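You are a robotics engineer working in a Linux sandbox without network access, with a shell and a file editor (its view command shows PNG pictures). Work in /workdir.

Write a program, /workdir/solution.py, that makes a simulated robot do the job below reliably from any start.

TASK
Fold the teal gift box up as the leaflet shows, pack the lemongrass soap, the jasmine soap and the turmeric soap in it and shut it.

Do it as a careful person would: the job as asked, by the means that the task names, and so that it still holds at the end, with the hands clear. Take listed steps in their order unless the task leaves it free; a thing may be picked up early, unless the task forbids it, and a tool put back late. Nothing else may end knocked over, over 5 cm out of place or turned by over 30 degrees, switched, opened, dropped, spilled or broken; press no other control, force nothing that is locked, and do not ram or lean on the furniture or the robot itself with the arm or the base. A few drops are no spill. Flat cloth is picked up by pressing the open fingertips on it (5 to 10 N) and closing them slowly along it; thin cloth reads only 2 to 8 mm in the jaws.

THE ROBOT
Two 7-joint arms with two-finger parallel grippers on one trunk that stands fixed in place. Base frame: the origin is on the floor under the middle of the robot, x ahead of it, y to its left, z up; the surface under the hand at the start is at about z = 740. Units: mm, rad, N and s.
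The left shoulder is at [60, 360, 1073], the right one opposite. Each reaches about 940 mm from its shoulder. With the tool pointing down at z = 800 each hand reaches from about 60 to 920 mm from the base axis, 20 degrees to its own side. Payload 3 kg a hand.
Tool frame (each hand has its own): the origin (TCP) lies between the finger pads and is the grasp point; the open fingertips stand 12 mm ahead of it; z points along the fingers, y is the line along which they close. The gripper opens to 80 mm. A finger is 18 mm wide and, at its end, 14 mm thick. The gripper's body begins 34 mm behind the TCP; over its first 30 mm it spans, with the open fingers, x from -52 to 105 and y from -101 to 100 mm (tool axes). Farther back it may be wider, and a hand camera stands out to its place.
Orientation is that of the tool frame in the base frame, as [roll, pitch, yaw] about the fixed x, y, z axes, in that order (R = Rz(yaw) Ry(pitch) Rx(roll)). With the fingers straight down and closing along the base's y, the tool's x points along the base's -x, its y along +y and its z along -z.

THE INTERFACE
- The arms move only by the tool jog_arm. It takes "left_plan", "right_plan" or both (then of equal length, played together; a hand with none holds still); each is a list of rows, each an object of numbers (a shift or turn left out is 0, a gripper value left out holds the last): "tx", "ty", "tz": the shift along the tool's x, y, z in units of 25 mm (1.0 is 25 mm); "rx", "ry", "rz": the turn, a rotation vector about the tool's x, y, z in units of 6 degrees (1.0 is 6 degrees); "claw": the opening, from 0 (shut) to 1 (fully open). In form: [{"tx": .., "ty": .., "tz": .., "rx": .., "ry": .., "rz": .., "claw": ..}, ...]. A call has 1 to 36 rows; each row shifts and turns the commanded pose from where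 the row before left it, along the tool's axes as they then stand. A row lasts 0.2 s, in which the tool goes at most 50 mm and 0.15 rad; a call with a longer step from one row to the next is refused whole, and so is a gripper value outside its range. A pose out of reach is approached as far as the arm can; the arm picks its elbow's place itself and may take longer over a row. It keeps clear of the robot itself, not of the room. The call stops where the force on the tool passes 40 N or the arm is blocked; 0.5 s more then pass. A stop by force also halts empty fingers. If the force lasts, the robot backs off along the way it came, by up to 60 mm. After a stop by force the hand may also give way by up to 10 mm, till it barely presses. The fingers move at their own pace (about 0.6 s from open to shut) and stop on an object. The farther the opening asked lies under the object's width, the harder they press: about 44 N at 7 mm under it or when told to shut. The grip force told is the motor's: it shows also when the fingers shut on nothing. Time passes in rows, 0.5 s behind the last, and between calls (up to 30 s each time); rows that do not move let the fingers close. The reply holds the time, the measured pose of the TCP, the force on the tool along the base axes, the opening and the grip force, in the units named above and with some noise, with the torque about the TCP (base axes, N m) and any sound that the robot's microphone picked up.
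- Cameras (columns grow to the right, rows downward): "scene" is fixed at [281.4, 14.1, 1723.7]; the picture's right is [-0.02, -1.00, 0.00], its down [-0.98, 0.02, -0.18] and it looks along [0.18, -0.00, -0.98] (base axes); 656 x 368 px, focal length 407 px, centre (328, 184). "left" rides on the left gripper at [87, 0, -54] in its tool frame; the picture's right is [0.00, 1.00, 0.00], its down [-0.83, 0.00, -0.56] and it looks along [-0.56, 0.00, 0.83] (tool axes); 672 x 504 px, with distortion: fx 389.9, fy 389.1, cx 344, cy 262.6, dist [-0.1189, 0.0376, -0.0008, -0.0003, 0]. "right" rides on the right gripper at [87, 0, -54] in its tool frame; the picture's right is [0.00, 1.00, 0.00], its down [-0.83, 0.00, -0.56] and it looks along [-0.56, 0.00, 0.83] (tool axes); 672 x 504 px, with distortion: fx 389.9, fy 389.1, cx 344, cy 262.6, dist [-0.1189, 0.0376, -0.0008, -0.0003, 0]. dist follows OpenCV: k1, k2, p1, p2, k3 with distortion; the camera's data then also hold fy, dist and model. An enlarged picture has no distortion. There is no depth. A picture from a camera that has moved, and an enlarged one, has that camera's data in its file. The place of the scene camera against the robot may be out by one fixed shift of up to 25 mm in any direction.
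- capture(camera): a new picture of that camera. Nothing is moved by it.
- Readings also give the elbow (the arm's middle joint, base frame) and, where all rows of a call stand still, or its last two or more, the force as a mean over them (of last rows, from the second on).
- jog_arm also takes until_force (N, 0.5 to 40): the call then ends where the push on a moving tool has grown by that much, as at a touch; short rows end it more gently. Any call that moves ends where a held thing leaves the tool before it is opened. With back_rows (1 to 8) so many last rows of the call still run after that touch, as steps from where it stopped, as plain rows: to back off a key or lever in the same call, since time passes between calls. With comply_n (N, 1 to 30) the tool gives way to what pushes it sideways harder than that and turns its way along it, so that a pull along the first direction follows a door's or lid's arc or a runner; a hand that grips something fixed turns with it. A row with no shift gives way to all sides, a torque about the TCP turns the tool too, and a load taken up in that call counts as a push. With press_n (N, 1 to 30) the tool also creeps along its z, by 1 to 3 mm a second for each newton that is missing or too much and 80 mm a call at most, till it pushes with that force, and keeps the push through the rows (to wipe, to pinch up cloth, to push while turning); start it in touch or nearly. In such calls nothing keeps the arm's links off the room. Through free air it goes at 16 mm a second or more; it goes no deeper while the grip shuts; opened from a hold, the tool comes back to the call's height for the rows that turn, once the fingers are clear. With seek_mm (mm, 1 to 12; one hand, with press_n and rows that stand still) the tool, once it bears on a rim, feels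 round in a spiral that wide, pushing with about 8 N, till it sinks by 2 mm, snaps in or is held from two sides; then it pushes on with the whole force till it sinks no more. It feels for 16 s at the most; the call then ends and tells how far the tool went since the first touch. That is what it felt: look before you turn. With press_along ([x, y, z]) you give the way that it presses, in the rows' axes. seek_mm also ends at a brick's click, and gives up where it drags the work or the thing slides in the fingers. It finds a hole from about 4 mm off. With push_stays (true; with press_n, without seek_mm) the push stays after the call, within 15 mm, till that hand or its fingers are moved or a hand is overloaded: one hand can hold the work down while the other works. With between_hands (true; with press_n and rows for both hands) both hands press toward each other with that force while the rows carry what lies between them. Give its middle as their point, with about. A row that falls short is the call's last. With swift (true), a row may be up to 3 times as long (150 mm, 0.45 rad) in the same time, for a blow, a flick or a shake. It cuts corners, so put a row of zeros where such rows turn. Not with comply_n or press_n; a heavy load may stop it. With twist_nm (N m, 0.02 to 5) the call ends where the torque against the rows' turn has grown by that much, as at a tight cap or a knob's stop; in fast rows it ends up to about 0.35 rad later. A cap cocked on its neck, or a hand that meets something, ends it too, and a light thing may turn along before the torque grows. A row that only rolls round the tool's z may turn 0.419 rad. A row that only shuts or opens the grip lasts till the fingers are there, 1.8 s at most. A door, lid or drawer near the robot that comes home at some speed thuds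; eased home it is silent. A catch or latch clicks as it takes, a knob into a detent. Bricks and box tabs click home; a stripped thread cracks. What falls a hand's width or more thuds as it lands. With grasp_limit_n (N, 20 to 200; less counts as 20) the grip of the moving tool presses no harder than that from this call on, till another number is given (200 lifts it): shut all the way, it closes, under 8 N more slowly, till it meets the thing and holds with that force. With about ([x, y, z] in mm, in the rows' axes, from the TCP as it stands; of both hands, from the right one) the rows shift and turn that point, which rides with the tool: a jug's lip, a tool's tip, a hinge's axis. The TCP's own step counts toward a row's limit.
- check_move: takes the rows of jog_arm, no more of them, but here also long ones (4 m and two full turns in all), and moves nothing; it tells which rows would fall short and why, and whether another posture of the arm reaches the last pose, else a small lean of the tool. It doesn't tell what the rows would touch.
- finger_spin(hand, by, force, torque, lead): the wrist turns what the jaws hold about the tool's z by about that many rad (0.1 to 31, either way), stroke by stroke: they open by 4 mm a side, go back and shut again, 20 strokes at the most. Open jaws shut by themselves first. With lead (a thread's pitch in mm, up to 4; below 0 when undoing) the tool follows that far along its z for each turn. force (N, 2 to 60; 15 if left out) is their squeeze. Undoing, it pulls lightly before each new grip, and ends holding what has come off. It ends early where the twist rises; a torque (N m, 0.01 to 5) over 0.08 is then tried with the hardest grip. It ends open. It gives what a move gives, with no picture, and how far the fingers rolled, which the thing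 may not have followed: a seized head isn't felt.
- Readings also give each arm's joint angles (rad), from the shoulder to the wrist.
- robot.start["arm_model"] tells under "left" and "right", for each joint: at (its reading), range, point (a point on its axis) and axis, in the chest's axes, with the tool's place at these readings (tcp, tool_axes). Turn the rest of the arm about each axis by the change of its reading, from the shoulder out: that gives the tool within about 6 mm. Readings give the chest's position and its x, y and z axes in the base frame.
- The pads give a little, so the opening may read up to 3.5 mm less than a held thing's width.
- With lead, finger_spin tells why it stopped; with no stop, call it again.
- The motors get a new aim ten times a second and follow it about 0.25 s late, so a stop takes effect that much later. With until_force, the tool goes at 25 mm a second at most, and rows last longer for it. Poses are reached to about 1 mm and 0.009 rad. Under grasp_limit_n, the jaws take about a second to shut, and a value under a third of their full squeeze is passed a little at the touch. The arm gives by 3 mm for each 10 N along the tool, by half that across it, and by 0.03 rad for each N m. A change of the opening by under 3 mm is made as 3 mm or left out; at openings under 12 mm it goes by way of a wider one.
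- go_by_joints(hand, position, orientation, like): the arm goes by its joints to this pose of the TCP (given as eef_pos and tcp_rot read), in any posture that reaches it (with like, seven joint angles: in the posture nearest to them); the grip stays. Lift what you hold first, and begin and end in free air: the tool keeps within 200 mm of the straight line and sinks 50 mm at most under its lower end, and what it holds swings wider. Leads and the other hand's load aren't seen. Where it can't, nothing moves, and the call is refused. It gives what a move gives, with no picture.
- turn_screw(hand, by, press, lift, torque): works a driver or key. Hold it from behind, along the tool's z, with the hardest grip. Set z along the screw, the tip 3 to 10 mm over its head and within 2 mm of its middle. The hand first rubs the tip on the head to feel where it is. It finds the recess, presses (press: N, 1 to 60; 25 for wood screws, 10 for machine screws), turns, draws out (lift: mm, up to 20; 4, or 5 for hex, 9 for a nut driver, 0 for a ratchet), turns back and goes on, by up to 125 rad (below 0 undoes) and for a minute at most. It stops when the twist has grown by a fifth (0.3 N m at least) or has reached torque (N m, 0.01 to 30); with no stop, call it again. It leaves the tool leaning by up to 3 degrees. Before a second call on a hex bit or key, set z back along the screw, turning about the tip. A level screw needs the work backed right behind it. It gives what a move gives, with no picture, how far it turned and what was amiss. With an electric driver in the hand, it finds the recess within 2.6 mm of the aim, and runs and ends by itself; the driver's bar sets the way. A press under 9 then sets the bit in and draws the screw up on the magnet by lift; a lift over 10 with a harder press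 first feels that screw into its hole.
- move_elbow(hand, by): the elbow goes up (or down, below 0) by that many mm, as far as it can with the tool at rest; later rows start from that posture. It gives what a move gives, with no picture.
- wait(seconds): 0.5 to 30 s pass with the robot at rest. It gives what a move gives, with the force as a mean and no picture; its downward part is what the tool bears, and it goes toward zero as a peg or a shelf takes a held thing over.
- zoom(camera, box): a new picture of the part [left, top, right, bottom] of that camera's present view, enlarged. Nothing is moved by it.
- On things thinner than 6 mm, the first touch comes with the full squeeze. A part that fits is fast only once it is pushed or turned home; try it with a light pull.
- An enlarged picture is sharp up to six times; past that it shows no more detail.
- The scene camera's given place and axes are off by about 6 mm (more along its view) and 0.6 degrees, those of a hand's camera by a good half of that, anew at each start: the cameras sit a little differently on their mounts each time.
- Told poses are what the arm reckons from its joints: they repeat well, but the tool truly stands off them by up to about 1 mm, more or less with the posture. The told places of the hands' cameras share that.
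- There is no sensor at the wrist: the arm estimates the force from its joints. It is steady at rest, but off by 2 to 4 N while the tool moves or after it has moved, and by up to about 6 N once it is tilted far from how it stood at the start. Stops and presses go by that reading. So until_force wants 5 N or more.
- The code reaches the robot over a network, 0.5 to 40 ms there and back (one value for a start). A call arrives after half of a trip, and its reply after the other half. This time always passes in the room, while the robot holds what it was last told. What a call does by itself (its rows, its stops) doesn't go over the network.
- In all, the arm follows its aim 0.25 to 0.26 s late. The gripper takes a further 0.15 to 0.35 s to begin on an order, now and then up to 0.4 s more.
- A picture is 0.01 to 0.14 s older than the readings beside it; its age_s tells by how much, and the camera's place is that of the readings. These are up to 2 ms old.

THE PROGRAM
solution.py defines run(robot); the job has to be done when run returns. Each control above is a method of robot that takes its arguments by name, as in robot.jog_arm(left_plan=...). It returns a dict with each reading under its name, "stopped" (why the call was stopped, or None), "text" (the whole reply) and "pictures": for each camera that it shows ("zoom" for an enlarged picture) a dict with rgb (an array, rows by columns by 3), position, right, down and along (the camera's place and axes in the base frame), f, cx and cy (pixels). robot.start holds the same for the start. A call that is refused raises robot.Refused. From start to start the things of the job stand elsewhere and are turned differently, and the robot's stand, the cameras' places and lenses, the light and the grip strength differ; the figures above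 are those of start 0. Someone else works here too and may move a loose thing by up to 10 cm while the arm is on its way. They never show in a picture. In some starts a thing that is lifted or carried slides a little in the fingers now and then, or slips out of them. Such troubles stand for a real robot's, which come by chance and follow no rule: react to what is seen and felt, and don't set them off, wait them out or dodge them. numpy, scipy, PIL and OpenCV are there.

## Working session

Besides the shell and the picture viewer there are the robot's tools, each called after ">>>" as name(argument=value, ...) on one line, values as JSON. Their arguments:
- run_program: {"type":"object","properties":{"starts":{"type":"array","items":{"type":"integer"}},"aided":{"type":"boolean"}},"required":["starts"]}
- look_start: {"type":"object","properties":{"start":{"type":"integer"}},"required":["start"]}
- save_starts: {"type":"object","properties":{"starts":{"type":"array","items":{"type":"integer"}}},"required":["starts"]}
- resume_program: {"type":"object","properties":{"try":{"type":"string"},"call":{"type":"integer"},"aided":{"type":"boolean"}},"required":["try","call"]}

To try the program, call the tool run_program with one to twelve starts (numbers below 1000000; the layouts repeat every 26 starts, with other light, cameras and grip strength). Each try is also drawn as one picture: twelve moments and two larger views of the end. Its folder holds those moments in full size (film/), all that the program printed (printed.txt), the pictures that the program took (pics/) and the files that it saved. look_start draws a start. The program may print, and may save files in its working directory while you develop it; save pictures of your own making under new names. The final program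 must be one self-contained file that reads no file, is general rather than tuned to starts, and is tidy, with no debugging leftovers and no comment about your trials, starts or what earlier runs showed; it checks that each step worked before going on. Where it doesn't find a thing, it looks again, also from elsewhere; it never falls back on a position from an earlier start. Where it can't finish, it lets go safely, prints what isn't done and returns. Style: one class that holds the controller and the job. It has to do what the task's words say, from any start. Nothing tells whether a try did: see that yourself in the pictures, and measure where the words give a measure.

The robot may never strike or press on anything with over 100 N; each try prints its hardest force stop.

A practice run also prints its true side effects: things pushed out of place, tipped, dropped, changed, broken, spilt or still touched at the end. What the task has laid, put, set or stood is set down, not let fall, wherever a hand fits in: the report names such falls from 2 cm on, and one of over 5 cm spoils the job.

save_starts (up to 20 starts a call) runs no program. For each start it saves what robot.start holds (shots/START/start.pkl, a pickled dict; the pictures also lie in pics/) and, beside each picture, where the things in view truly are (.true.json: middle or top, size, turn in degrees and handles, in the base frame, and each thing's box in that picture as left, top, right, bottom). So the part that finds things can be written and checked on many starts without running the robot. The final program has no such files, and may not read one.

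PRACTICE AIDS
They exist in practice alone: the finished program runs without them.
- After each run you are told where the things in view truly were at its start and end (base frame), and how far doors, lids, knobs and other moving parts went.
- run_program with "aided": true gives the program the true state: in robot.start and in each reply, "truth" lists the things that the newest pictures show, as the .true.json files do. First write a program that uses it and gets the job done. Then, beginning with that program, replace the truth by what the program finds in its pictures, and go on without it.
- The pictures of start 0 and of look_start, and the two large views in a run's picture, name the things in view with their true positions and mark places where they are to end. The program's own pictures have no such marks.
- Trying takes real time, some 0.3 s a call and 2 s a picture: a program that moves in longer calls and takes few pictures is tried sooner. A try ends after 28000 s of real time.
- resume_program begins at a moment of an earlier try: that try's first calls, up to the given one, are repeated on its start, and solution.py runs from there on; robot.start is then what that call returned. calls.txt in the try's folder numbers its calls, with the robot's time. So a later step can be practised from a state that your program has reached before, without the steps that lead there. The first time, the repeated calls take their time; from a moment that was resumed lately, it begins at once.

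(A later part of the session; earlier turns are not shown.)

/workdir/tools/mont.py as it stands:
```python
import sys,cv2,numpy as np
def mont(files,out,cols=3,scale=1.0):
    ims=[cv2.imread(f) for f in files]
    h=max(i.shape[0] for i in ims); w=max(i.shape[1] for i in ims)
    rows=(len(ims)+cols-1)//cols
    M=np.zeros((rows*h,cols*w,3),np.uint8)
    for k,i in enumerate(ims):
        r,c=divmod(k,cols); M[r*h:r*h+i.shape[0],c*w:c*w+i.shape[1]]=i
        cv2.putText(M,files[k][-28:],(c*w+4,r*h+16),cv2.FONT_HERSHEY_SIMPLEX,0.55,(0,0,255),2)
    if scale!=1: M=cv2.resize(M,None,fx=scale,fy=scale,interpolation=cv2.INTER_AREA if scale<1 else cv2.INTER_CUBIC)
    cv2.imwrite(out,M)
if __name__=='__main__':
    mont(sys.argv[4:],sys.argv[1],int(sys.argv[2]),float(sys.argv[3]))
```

View /workdir/v/m.png

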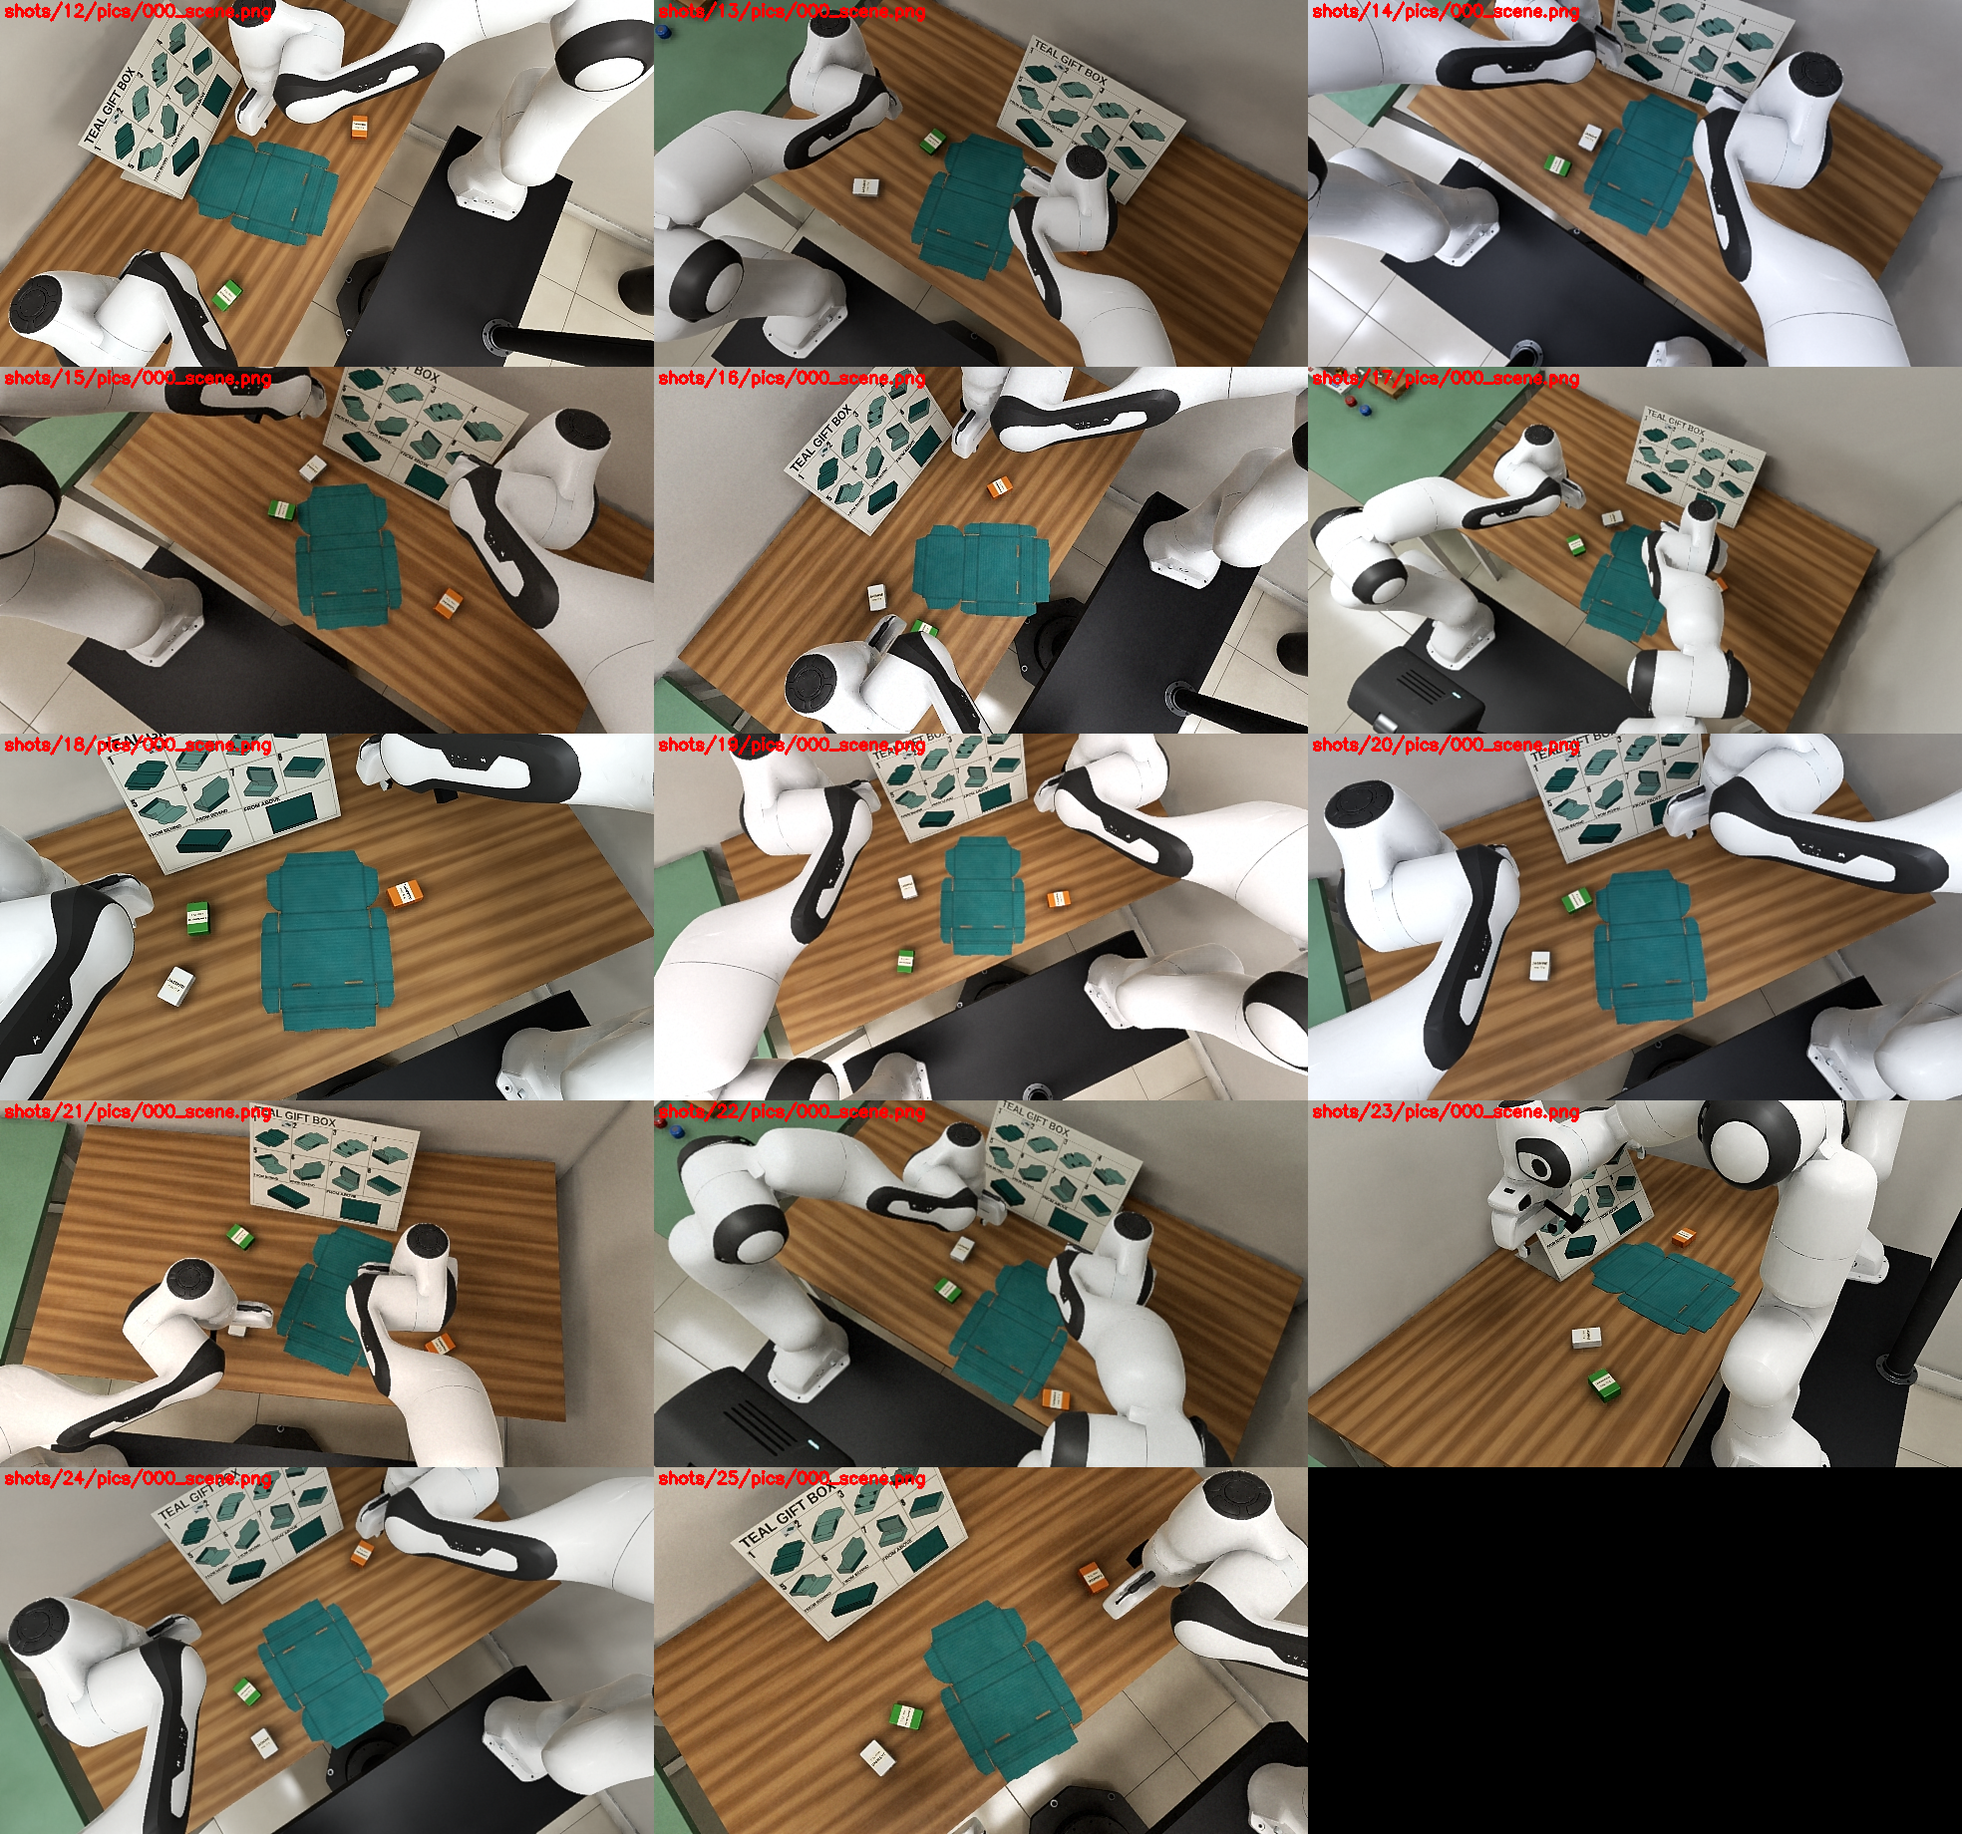

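```bash
cd /workdir; cat > solution.py <<'E'
import numpy as np, os, sys, time
from scipy.spatial.transform import Rotation as Rot
def pose(r,h): return np.array(r[h+'_eef_pos'],float), Rot.from_euler('xyz',r[h+'_tcp_rot']).as_matrix()
def rows(p0,R0,p1,R1,step=40,ang=0.13,claw=None):
    rv=Rot.from_matrix(R0.T@R1).as_rotvec()
    n=int(max(1,np.ceil(np.linalg.norm(p1-p0)/step),np.ceil(np.linalg.norm(rv)/ang)))
    out=[];R=R0
    for i in range(n):
        t=R.T@(p1-p0)/n/25; w=np.degrees(rv/n)/6
        d=dict(tx=t[0],ty=t[1],tz=t[2],rx=w[0],ry=w[1],rz=w[2])
        if claw is not None: d['claw']=claw
        out.append({k:float(v) for k,v in d.items()}); R=R@Rot.from_rotvec(rv/n).as_matrix()
    return out
D=np.diag([-1.,1,-1])
def run(robot):
    print(os.getcwd(), os.listdir('.'), sys.version, dir(robot))
    print(os.path.exists('/workdir/tools/mont.py'))
    r=robot.start
    p,R=pose(r,'right')
    # look at leaflet
    r=robot.jog_arm(right_plan=rows(p,R,np.array([520.,60,1000]),Rot.from_euler('y',-25,degrees=True).as_matrix()@D))
    print(r['text']); print({k:v for k,v in r.items() if k not in('text','pictures')}, list(r['pictures']))
    r=robot.capture(camera='right'); print(r['text'])
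    for b in ([100,30,380,240],[340,30,620,240],[100,200,380,410],[340,200,620,410]):
        z=robot.zoom(camera='right',box=b); print(z['text'],{k:(v if k!='rgb' else v.shape) for k,v in z['pictures']['zoom'].items()})
    p,R=pose(r,'right')
    r=robot.jog_arm(right_plan=rows(p,R,np.array([470.,70,1050]),Rot.from_euler('y',34,degrees=True).as_matrix()@D))
    r=robot.capture(camera='right'); print(r['text'])
    for b in ([100,0,436,252],[300,0,636,252],[100,200,436,452],[300,200,636,452]):
        z=robot.zoom(camera='right',box=b)
    print(r.get('truth'))
E
```

```text
(no output)
```

>>> run_program(starts=[0], aided=true)

```text
start 0: the program crashed; ended at 2 s after 6 calls; force stops 0; side effects: none; picture: runs/003_start0/film.png
truly, at the start (base frame, mm): teal gift box middle [400.0, 65.0, 741.0], turned -80.0 degrees; lemongrass soap middle [513.0, 276.0, 752.0], turned 161.0 degrees; teal gift box inside top [401.0, 66.0, 743.0], turned -80.0 degrees; jasmine soap middle [374.0, 290.0, 752.0], turned -78.0 degrees; turmeric soap middle [471.0, -196.0, 752.0], turned 174.0 degrees; teal gift box right side middle [419.0, -49.0, 741.0], turned to 0.0 degrees (shut 90.0, open 0.0); teal gift box right front ear middle [338.0, -63.0, 741.0], turned to 0.0 degrees (shut 90.0, open 0.0); teal gift box right back ear middle [498.0, -36.0, 741.0], turned to 0.0 degrees (shut 90.0, open 0.0); teal gift box front wall middle [319.0, 52.0, 741.0], turned to -0.0 degrees (shut 90.0, open 0.0); teal gift box back wall middle [480.0, 79.0, 741.0], turned to -0.0 degrees (shut 90.0, open 0.0); teal gift box wall top middle [297.0, 48.0, 741.0], turned to -0.0 degrees (shut 90.0, open 0.0); teal gift box left lid wing middle [540.0, 197.0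, 741.0], turned to 0.0 degrees (shut 90.0, open 0.0); teal gift box inner wall middle [275.0, 44.0, 741.0], turned to 0.0 degrees (shut 90.0, open 0.0); teal gift box right lid wing middle [575.0, -13.0, 741.0], turned to 0.0 degrees (shut 90.0, open 0.0); teal gift box left back ear middle [460.0, 193.0, 741.0], turned to 0.0 degrees (shut 90.0, open 0.0); teal gift box lid middle [555.0, 91.0, 741.0], turned to -0.0 degrees (shut 90.0, open 0.0)
truly, at the end (base frame, mm): teal gift box middle [400.0, 65.0, 741.0], turned -80.0 degrees; lemongrass soap middle [513.0, 276.0, 752.0], turned 161.0 degrees; jasmine soap middle [374.0, 290.0, 752.0], turned -78.0 degrees; turmeric soap middle [471.0, -196.0, 752.0], turned 174.0 degrees; teal gift box back wall middle [480.0, 79.0, 741.0], turned to -0.0 degrees (shut 90.0, open 0.0); teal gift box lid middle [555.0, 91.0, 741.0], turned to -0.0 degrees (shut 90.0, open 0.0); teal gift box right lid wing middle [575.0, -13.0, 741.0], turned to 0.0 degrees (shut 90.0, open 0.0); teal gift box lid flap middle [625.0, 103.0, 741.0], turned to 0.0 degrees (shut 90.0, open 0.0); teal gift box left lid wing middle [540.0, 197.0, 741.0], turned to 0.0 degrees (shut 90.0, open 0.0); teal gift box left back ear middle [460.0, 193.0, 741.0], turned to 0.0 degrees (shut 90.0, open 0.0); teal gift box left side middle [380.0, 180.0, 741.0], turned to 0.0 degrees (shut 90.0, open 0.0); teal gift box front wall middle [319.0, 52.0, 741.0], turned to -0.0 degrees (shut 90.0, open 0.0); leaflet middle [799.0, 125.0, 873.0], turned -77.0 degrees; teal gift box wall top middle [297.0, 48.0, 741.0], turned to -0.0 degrees (shut 90.0, open 0.0); teal gift box left front ear middle [299.0, 166.0, 741.0], turned to 0.0 degrees (shut 90.0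, open 0.0); teal gift box inner wall middle [275.0, 44.0, 741.0], turned to 0.0 degrees (shut 90.0, open 0.0)
truly, parts that move: teal gift box right side turns from 90 (shut) to 0 (open) degrees: 0 at the start, 0 to 0 on the way, 0 at the end; teal gift box right front ear turns from 90 (shut) to 0 (open) degrees: 0 at the start, 0 to 0 on the way, 0 at the end; teal gift box right back ear turns from 90 (shut) to 0 (open) degrees: 0 at the start, 0 to 0 on the way, 0 at the end; teal gift box front wall turns from 90 (shut) to 0 (open) degrees: -0 at the start, -0 to -0 on the way, -0 at the end; teal gift box back wall turns from 90 (shut) to 0 (open) degrees: -0 at the start, -0 to -0 on the way, -0 at the end; teal gift box wall top turns from 90 (shut) to 0 (open) degrees: -0 at the start, -0 to -0 on the way, -0 at the end; teal gift box left lid wing turns from 90 (shut) to 0 (open) degrees: 0 at the start, 0 to 0 on the way, 0 at the end; teal gift box inner wall turns from 90 (shut) to 0 (open) degrees: 0 at the start, 0 to 0 on the way, 0 at the end
': 0.0, 'shut_open': [90.0, 0.0]}, {'name': 'teal gift box right side', 'centre': [419.0, -49.0, 741.0], 'moves': 'turns', 'axis': [-0.99, -0.17, 0.0], 'pivot': [416.0, -30.0, 741.0], 'now': 0.0, 'shut_open': [90.0, 0.0]}, {'name': 'teal gift box left side', 'centre': [380.0, 180.0, 741.0], 'moves': 'turns', 'axis': [0.99, 0.17, 0.0], 'pivot': [384.0, 160.0, 741.0], 'now': 0.0, 'shut_open': [90.0, 0.0]}, {'name': 'teal gift box front wall', 'centre': [319.0, 52.0, 741.0], 'moves': 'turns', 'axis': [-0.17, 0.99, 0.0], 'pivot': [339.0, 55.0, 741.0], 'now': -0.0, 'shut_open': [90.0, 0.0]}, {'name': 'leaflet', 'centre': [799.0, 125.0, 873.0], 'size': [420.0, 193.0, 265.0], 'yaw': -77.0, 'tilt': 0, 'foot_top_z': [740.0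, 1005.0]}]} []
taken
2.21 times; it has an f, cx and cy of its own {'position': array([ 418. ,   60.8, 1012. ]), 'right': array([ 0.0043,  1.    , -0.0052]), 'down': array([0.5117, 0.0022, 0.8592]), 'along': array([ 0.8592, -0.0064, -0.5117]), 'f': 862.3, 'cx': 585.4, 'cy': 555.6, 'age_s': 0.029, 'rgb': (506, 672, 3)}
2.19 times; it has an f, cx and cy of its own {'position': array([ 418.1,   60.9, 1012. ]), 'right': array([ 0.0038,  1.    , -0.005 ]), 'down': array([0.5116, 0.0023, 0.8592]), 'along': array([ 0.8592, -0.0059, -0.5116]), 'f': 854.4, 'cx': 11.0, 'cy': 555.2, 'age_s': 0.025, 'rgb': (506, 672, 3)}
2.27 times; it has an f, cx and cy of its own {'position': array([ 418.2,   61. , 1012. ]), 'right': array([ 0.0035,  1.    , -0.005 ]), 'down': array([0.5116, 0.0024, 0.8593]), 'along': array([ 0.8592, -0.0056, -0.5115]), 'f': 885.5, 'cx': 588.4, 'cy': 148.9, 'age_s': 0.022, 'rgb': (506, 672, 3)}
2.24 times; it has an f, cx and cy of its own {'position': array([ 418.2,   61.1, 1012. ]), 'right': array([ 0.0034,  1.    , -0.0049]), 'down': array([0.5115, 0.0024, 0.8593]), 'along': array([ 0.8593, -0.0055, -0.5115]), 'f': 871.8, 'cx': 8.9, 'cy': 149.2, 'age_s': 0.042, 'rgb': (506, 672, 3)}
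Traceback (most recent call last):
  File "solution.py", line 26, in run
    p,R=pose(r,'right')
        ~~~~^^^^^^^^^^^
  File "solution.py", line 3, in pose
    def pose(r,h): return np.array(r[h+'_eef_pos'],float), Rot.from_euler('xyz',r[h+'_tcp_rot']).as_matrix()
                                   ~^^^^^^^^^^^^^^
KeyError: 'right_eef_pos'
```

```bash
cd /workdir; ls -R runs/003_start0; cut -c1-900 runs/003_start0/printed.txt; cat runs/003_start0/calls.txt; python3 tools/mont.py v/m.png 2 1 runs/003_start0/pics/*zoom*.png
```

```text
runs/003_start0:
calls.txt
film
film.png
pics
printed.txt
solution.py

runs/003_start0/film:
00_0s.png
01_0s.png
02_0s.png
03_0s.png
04_0s.png
05_0s.png
06_2s.png
07_2s.png
08_2s.png
09_2s.png
10_2s.png
11_2s.png

runs/003_start0/pics:
000_left.json
000_left.png
000_right.json
000_right.png
000_scene.json
000_scene.png
002_right.json
002_right.png
003_zoom.json
003_zoom.png
004_zoom.json
004_zoom.png
005_zoom.json
005_zoom.png
006_zoom.json
006_zoom.png
/workdir/runs/003_start0 ['.link', 'solution.py', 'printed.txt', 'pics'] 3.13.15 (main, Aug  5 2026, 12:25:43) [GCC 15.3.0] ['Refused', '__class__', '__copy__', '__deepcopy__', '__delattr__', '__dict__', '__dir__', '__doc__', '__eq__', '__firstlineno__', '__format__', '__ge__', '__getattr__', '__getattribute__', '__getstate__', '__gt__', '__hash__', '__init__', '__init_subclass__', '__le__', '__lt__', '__module__', '__ne__', '__new__', '__reduce__', '__reduce_ex__', '__repr__', '__setattr__', '__sizeof__', '__static_attributes__', '__str__', '__subclasshook__', '__weakref__', '_answer', '_n', 'start']
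True
clock: 1.5
left_eef_pos: [542.9, 408.8, 1023.9]
left_tcp_rot: [-3.141, 0.0, -3.142]
left_wrist_force: [-0.5, 0.4, 0.0]
left_ft_torque: [-0.12, -0.03, 0.01]
left_grip_width: 80.1
left_grasp_force: 0.1
left_joint angles: [-0.108, -0.127, 0.007, 2.347, 0.002, 0.922, -0.103]
left_elbow: [101.0, 364.0, 1397.1]
right_eef_pos: [519.3, 59.9, 999.8]
right_tcp_rot: [-3.136, 0.436, 3.14]
right_wrist_force: [0.3, 0.4, 1.2]
right_ft_torque: [-0.03, 0.13, -0.05]
right_grip_width: 80.1
right_grasp_force: 0.1
right_joint angles: [0.646, 0.192, 0.138, 2.103, -0.597, 0.618, 1.232]
right_elbow: [166.0, -266.1, 1368.1]
right joints allow a turn about the tool's z of: [0.873, -4.887]
chest position: [-0.1, -0.2, 1073.0]
chest axes: [[1.0, 0.0, 0.0002], [0.0, 1.0, 0.0002], [-0.0002, -0.0002, 1.0]]
{'stopped': None, 'clock': 1.5, 'left_eef_pos': [542.9, 408.8, 1023.9], 'left_tcp_rot': [-3.141, 0.0, -3.142], 'left_wrist_force': [-0.5, 0.4, 0.0], 'left_ft_torque': [-0.12, -0.03, 0.01], 'left_grip_width': 80.1, 'left_grasp_force': 0.1, 'left_joint angles': [-0.108, -0.127, 0.007, 2.347, 0.002, 0.922, -0.103], 'left_elbow': [101.0, 364.0, 1397.1], 'right_eef_pos': [519.3, 59.9, 999.8], 'right_tcp_rot': [-3.136, 0.436, 3.14], 'right_wrist_force': [0.3, 0.4, 1.2], 'right_ft_torque': [-0.03, 0.13, -0.05], 'right_grip_width': 80.1, 'right_grasp_force': 0.1, 'right_joint angles': [0.646, 0.192, 0.138, 2.103, -0.597, 0.618, 1.232], 'right_elbow': [166.0, -266.1, 1368.1], "right joints allow a turn about the tool's z of": [0.873, -4.887], 'chest position': [-0.1, -0.2, 1073.0], 'chest axes': [[1.0, 0.0, 0.0002], [0.0, 1.0, 0.0002], [-0.0002, -0.0002, 1.0]], 'truth': [{'name': 'teal gift box',
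taken
2.21 times; it has an f, cx and cy of its own {'position': array([ 418. ,   60.8, 1012. ]), 'right': array([ 0.0043,  1.    , -0.0052]), 'down': array([0.5117, 0.0022, 0.8592]), 'along': array([ 0.8592, -0.0064, -0.5117]), 'f': 862.3, 'cx': 585.4, 'cy': 555.6, 'age_s': 0.029, 'rgb': (506, 672, 3)}
2.19 times; it has an f, cx and cy of its own {'position': array([ 418.1,   60.9, 1012. ]), 'right': array([ 0.0038,  1.    , -0.005 ]), 'down': array([0.5116, 0.0023, 0.8592]), 'along': array([ 0.8592, -0.0059, -0.5116]), 'f': 854.4, 'cx': 11.0, 'cy': 555.2, 'age_s': 0.025, 'rgb': (506, 672, 3)}
2.27 times; it has an f, cx and cy of its own {'position': array([ 418.2,   61. , 1012. ]), 'right': array([ 0.0035,  1.    , -0.005 ]), 'down': array([0.5116, 0.0024, 0.8593]), 'along': array([ 0.8592, -0.0056, -0.5115]), 'f': 885.5, 'cx': 588.4, 'cy': 148.9, 'age_s': 0.022, 'rgb': (506, 672, 3)}
2.24 times; it has an f, cx and cy of its own {'position': array([ 418.2,   61.1, 1012. ]), 'right': array([ 0.0034,  1.    , -0.0049]), 'down': array([0.5115, 0.0024, 0.8593]), 'along': array([ 0.8593, -0.0055, -0.5115]), 'f': 871.8, 'cx': 8.9, 'cy': 149.2, 'age_s': 0.042, 'rgb': (506, 672, 3)}
Traceback (most recent call last):
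  File "solution.py", line 26, in run
    p,R=pose(r,'right')
        ~~~~^^^^^^^^^^^
  File "solution.py", line 3, in pose
    def pose(r,h): return np.array(r[h+'_eef_pos'],float), Rot.from_euler('xyz',r[h+'_tcp_rot']).as_matrix()
                                   ~^^^^^^^^^^^^^^
KeyError: 'right_eef_pos'
1 1.5 s jog_arm
2 1.6 s capture
3 1.6 s zoom
4 1.6 s zoom
5 1.6 s zoom
6 1.6 s zoom
```

View /workdir/v/m.png

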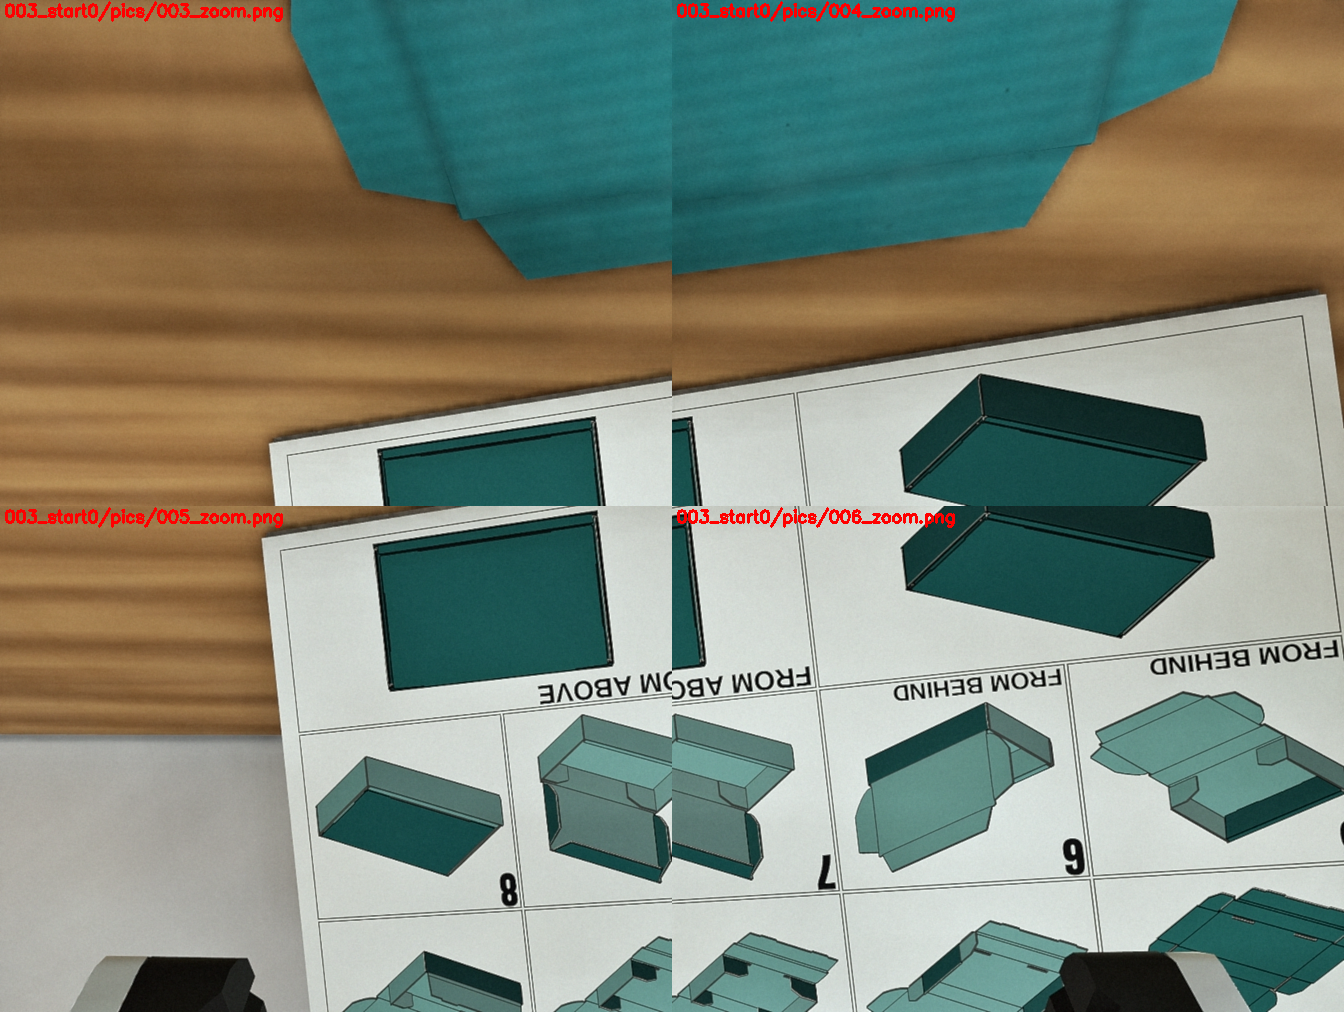

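```bash
cd /workdir; cat > tools/base0.py <<'E'
import numpy as np, os, sys, time, pickle
from scipy.spatial.transform import Rotation as Rot
def pose(r,h): return np.array(r[h+'_eef_pos'],float), Rot.from_euler('xyz',r[h+'_tcp_rot']).as_matrix()
def rows(p0,R0,p1,R1,step=40,ang=0.13,claw=None):
    rv=Rot.from_matrix(R0.T@R1).as_rotvec()
    n=int(max(1,np.ceil(np.linalg.norm(p1-p0)/step),np.ceil(np.linalg.norm(rv)/ang)))
    out=[];R=R0
    for i in range(n):
        t=R.T@(p1-p0)/n/25; w=np.degrees(rv/n)/6
        d=dict(tx=t[0],ty=t[1],tz=t[2],rx=w[0],ry=w[1],rz=w[2])
        if claw is not None: d['claw']=claw
        out.append({k:float(v) for k,v in d.items()}); R=R@Rot.from_rotvec(rv/n).as_matrix()
    return out
D=np.diag([-1.,1,-1])
def RY(a): return Rot.from_euler('y',a,degrees=True).as_matrix()
def RZ(a): return Rot.from_euler('z',a,degrees=True).as_matrix()
def RX(a): return Rot.from_euler('x',a,degrees=True).as_matrix()
E
cat > solution.py <<'E'
import sys; sys.path.insert(0,'/workdir/tools')
from base0 import *
def run(robot):
    r=robot.start
    p,R=pose(r,'right')
    r=robot.jog_arm(right_plan=rows(p,R,np.array([540.,70,1080]),RZ(13)@RY(-20)@D)+[{}]*3)
    robot.capture(camera='right')
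    for y in (100,200,300):
      for x in (130,260,390):
        z=robot.zoom(camera='right',box=[x,y,x+160,y+120])
    p,R=pose(r,'right')
    r=robot.jog_arm(right_plan=rows(p,R,np.array([490.,80,1000]),RZ(10)@RY(34)@D)+[{}]*3)
    c=robot.capture(camera='right'); print(c.keys())
    for b in ([100,0,436,252],[280,0,616,252],[100,200,436,452],[280,200,616,452]):
        z=robot.zoom(camera='right',box=b)
    print(r.get('truth'))
E
```

```text
(no output)
```

>>> run_program(starts=[0], aided=true)

```text
start 0: the program ran to its end; ended at 5 s after 17 calls; force stops 0; side effects: none; picture: runs/004_start0/film.png
truly, at the start (base frame, mm): teal gift box middle [400.0, 65.0, 741.0], turned -80.0 degrees; lemongrass soap middle [513.0, 276.0, 752.0], turned 161.0 degrees; teal gift box inside top [401.0, 66.0, 743.0], turned -80.0 degrees; jasmine soap middle [374.0, 290.0, 752.0], turned -78.0 degrees; turmeric soap middle [471.0, -196.0, 752.0], turned 174.0 degrees; teal gift box right side middle [419.0, -49.0, 741.0], turned to 0.0 degrees (shut 90.0, open 0.0); teal gift box right front ear middle [338.0, -63.0, 741.0], turned to 0.0 degrees (shut 90.0, open 0.0); teal gift box right back ear middle [498.0, -36.0, 741.0], turned to 0.0 degrees (shut 90.0, open 0.0); teal gift box front wall middle [319.0, 52.0, 741.0], turned to -0.0 degrees (shut 90.0, open 0.0); teal gift box back wall middle [480.0, 79.0, 741.0], turned to -0.0 degrees (shut 90.0, open 0.0); teal gift box wall top middle [297.0, 48.0, 741.0], turned to -0.0 degrees (shut 90.0, open 0.0); teal gift box left lid wing middle [540.0, 197.0, 741.0], turned to 0.0 degrees (shut 90.0, open 0.0); teal gift box inner wall middle [275.0, 44.0, 741.0], turned to 0.0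 degrees (shut 90.0, open 0.0); teal gift box right lid wing middle [575.0, -13.0, 741.0], turned to 0.0 degrees (shut 90.0, open 0.0); teal gift box left back ear middle [460.0, 193.0, 741.0], turned to 0.0 degrees (shut 90.0, open 0.0); teal gift box lid middle [555.0, 91.0, 741.0], turned to -0.0 degrees (shut 90.0, open 0.0)
truly, at the end (base frame, mm): teal gift box middle [400.0, 65.0, 741.0], turned -80.0 degrees; lemongrass soap middle [513.0, 276.0, 752.0], turned 161.0 degrees; teal gift box inside top [401.0, 66.0, 743.0], turned -80.0 degrees; jasmine soap middle [374.0, 290.0, 752.0], turned -78.0 degrees; turmeric soap middle [471.0, -196.0, 752.0], turned 174.0 degrees; teal gift box back wall middle [480.0, 79.0, 741.0], turned to -0.0 degrees (shut 90.0, open 0.0); teal gift box lid middle [555.0, 91.0, 741.0], turned to -0.0 degrees (shut 90.0, open 0.0); teal gift box right back ear middle [498.0, -36.0, 741.0], turned to 0.0 degrees (shut 90.0, open 0.0); teal gift box left back ear middle [460.0, 193.0, 741.0], turned to 0.0 degrees (shut 90.0, open 0.0); teal gift box right lid wing middle [575.0, -13.0, 741.0], turned to 0.0 degrees (shut 90.0, open 0.0); teal gift box left lid wing middle [540.0, 197.0, 741.0], turned to 0.0 degrees (shut 90.0, open 0.0); teal gift box lid flap middle [625.0, 103.0, 741.0], turned to 0.0 degrees (shut 90.0, open 0.0); teal gift box right side middle [419.0, -49.0, 741.0], turned to 0.0 degrees (shut 90.0, open 0.0); teal gift box left side middle [380.0, 180.0, 741.0], turned to 0.0 degrees (shut 90.0, open 0.0); teal gift box front wall middle [319.0, 52.0, 741.0], turned to -0.0 degrees (shut 90.0, open 0.0); teal gift box wall top middle [297.0, 48.0, 741.0], turned to -0.0 degrees (shut 90.0, open 0.0)
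truly, parts that move: teal gift box right side turns from 90 (shut) to 0 (open) degrees: 0 at the start, 0 to 0 on the way, 0 at the end; teal gift box right front ear turns from 90 (shut) to 0 (open) degrees: 0 at the start, 0 to 0 on the way, 0 at the end; teal gift box right back ear turns from 90 (shut) to 0 (open) degrees: 0 at the start, 0 to 0 on the way, 0 at the end; teal gift box front wall turns from 90 (shut) to 0 (open) degrees: -0 at the start, -0 to -0 on the way, -0 at the end; teal gift box back wall turns from 90 (shut) to 0 (open) degrees: -0 at the start, -0 to -0 on the way, -0 at the end; teal gift box wall top turns from 90 (shut) to 0 (open) degrees: -0 at the start, -0 to -0 on the way, -0 at the end; teal gift box left lid wing turns from 90 (shut) to 0 (open) degrees: 0 at the start, 0 to 0 on the way, 0 at the end; teal gift box inner wall turns from 90 (shut) to 0 (open) degrees: 0 at the start, 0 to 0 on the way, 0 at the end
78.0, 'tilt': 0, 'foot_top_z': [740.0, 764.0]}, {'name': 'teal gift box back wall', 'centre': [480.0, 79.0, 741.0], 'moves': 'turns', 'axis': [0.17, -0.99, 0.0], 'pivot': [460.0, 75.0, 741.0], 'now': -0.0, 'shut_open': [90.0, 0.0]}, {'name': 'teal gift box lid', 'centre': [555.0, 91.0, 741.0], 'moves': 'turns', 'axis': [0.17, -0.99, 0.0], 'pivot': [499.0, 82.0, 741.0], 'now': -0.0, 'shut_open': [90.0, 0.0]}, {'name': 'teal gift box left back ear', 'centre': [460.0, 193.0, 741.0], 'handles': [[477.0, 188.0, 741.0]], 'moves': 'turns', 'axis': [0.17, -0.99, 0.0], 'pivot': [438.0, 190.0, 741.0], 'now': 0.0, 'shut_open': [90.0, 0.0]}, {'name': 'teal gift box right lid wing', 'centre': [575.0, -13.0, 741.0], 'handles': [[585.0, -20.0, 741.0]], 'moves': 'turns', 'axis': [-0.99, -0.17, 0.0], 'pivot': [570.0, 1.0, 741.0], 'now':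 0.0, 'shut_open': [90.0, 0.0]}, {'name': 'teal gift box left lid wing', 'centre': [540.0, 197.0, 741.0], 'handles': [[546.0, 207.0, 741.0]], 'moves': 'turns', 'axis': [0.99, 0.17, 0.0], 'pivot': [540.0, 182.0, 741.0], 'now': 0.0, 'shut_open': [90.0, 0.0]}, {'name': 'teal gift box lid flap', 'centre': [625.0, 103.0, 741.0], 'handles': [[633.0, 104.0, 741.0]], 'moves': 'turns', 'axis': [0.17, -0.99, 0.0], 'pivot': [610.0, 101.0, 741.0], 'now': 0.0, 'shut_open': [90.0, 0.0]}, {'name': 'teal gift box right side', 'centre': [419.0, -49.0, 741.0], 'moves': 'turns', 'axis': [-0.99, -0.17, 0.0], 'pivot': [416.0, -30.0, 741.0], 'now': 0.0, 'shut_open': [90.0, 0.0]}, {'name': 'teal gift box left side', 'centre': [380.0, 180.0, 741.0], 'moves': 'turns', 'axis': [0.99, 0.17, 0.0], 'pivot': [384.0, 160.0, 741.0], 'now': 0.0, 'shut_open': [90.0, 0.0]}, {'name': 'teal gift box front wall', 'centre': [319.0, 52.0, 741.0], 'moves': 'turns', 'axis': [-0.17, 0.99, 0.0], 'pivot': [339.0, 55.0, 741.0], 'now': -0.0, 'shut_open': [90.0, 0.0]}, {'name': 'teal gift box wall top', 'centre': [297.0, 48.0, 741.0], 'moves': 'turns', 'axis': [-0.17, 0.99, 0.0], 'pivot': [300.0, 49.0, 741.0], 'now': -0.0, 'shut_open': [90.0, 0.0]}, {'name': 'teal gift box left front ear', 'centre': [299.0, 166.0, 741.0], 'handles': [[283.0, 155.0, 741.0]], 'moves': 'turns', 'axis': [-0.17, 0.99, 0.0], 'pivot': [323.0, 171.0, 741.0], 'now': 0.0, 'shut_open': [90.0, 0.0]}, {'name': 'teal gift box inner wall', 'centre': [275.0, 44.0, 741.0], 'handles': [[264.0, 42.0, 741.0]], 'moves': 'turns', 'axis': [-0.17, 0.99, 0.0], 'pivot': [294.0, 47.0, 741.0], 'now': 0.0, 'shut_open': [90.0, 0.0]}]
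```

```bash
cd /workdir; ls runs/004_start0/pics; python3 - <<'E'
import cv2,glob,numpy as np
fs=sorted(glob.glob('runs/004_start0/pics/*zoom.png'))
ims=[cv2.resize(cv2.imread(f),(672,504)) for f in fs[:9]]
M=np.vstack([np.hstack(ims[3*i:3*i+3]) for i in range(3)])
cv2.imwrite('v/m.png',M[::-1,::-1])
E
python3 tools/mont.py v/m2.png 2 1 $(ls runs/004_start0/pics/*zoom.png | tail -4)
```

```text
000_left.json
000_left.png
000_right.json
000_right.png
000_scene.json
000_scene.png
002_right.json
002_right.png
003_zoom.json
003_zoom.png
004_zoom.json
004_zoom.png
005_zoom.json
005_zoom.png
006_zoom.json
006_zoom.png
007_zoom.json
007_zoom.png
008_zoom.json
008_zoom.png
009_zoom.json
009_zoom.png
010_zoom.json
010_zoom.png
011_zoom.json
011_zoom.png
014_right.json
014_right.png
015_zoom.json
015_zoom.png
016_zoom.json
016_zoom.png
017_zoom.json
017_zoom.png
018_zoom.json
018_zoom.png
```

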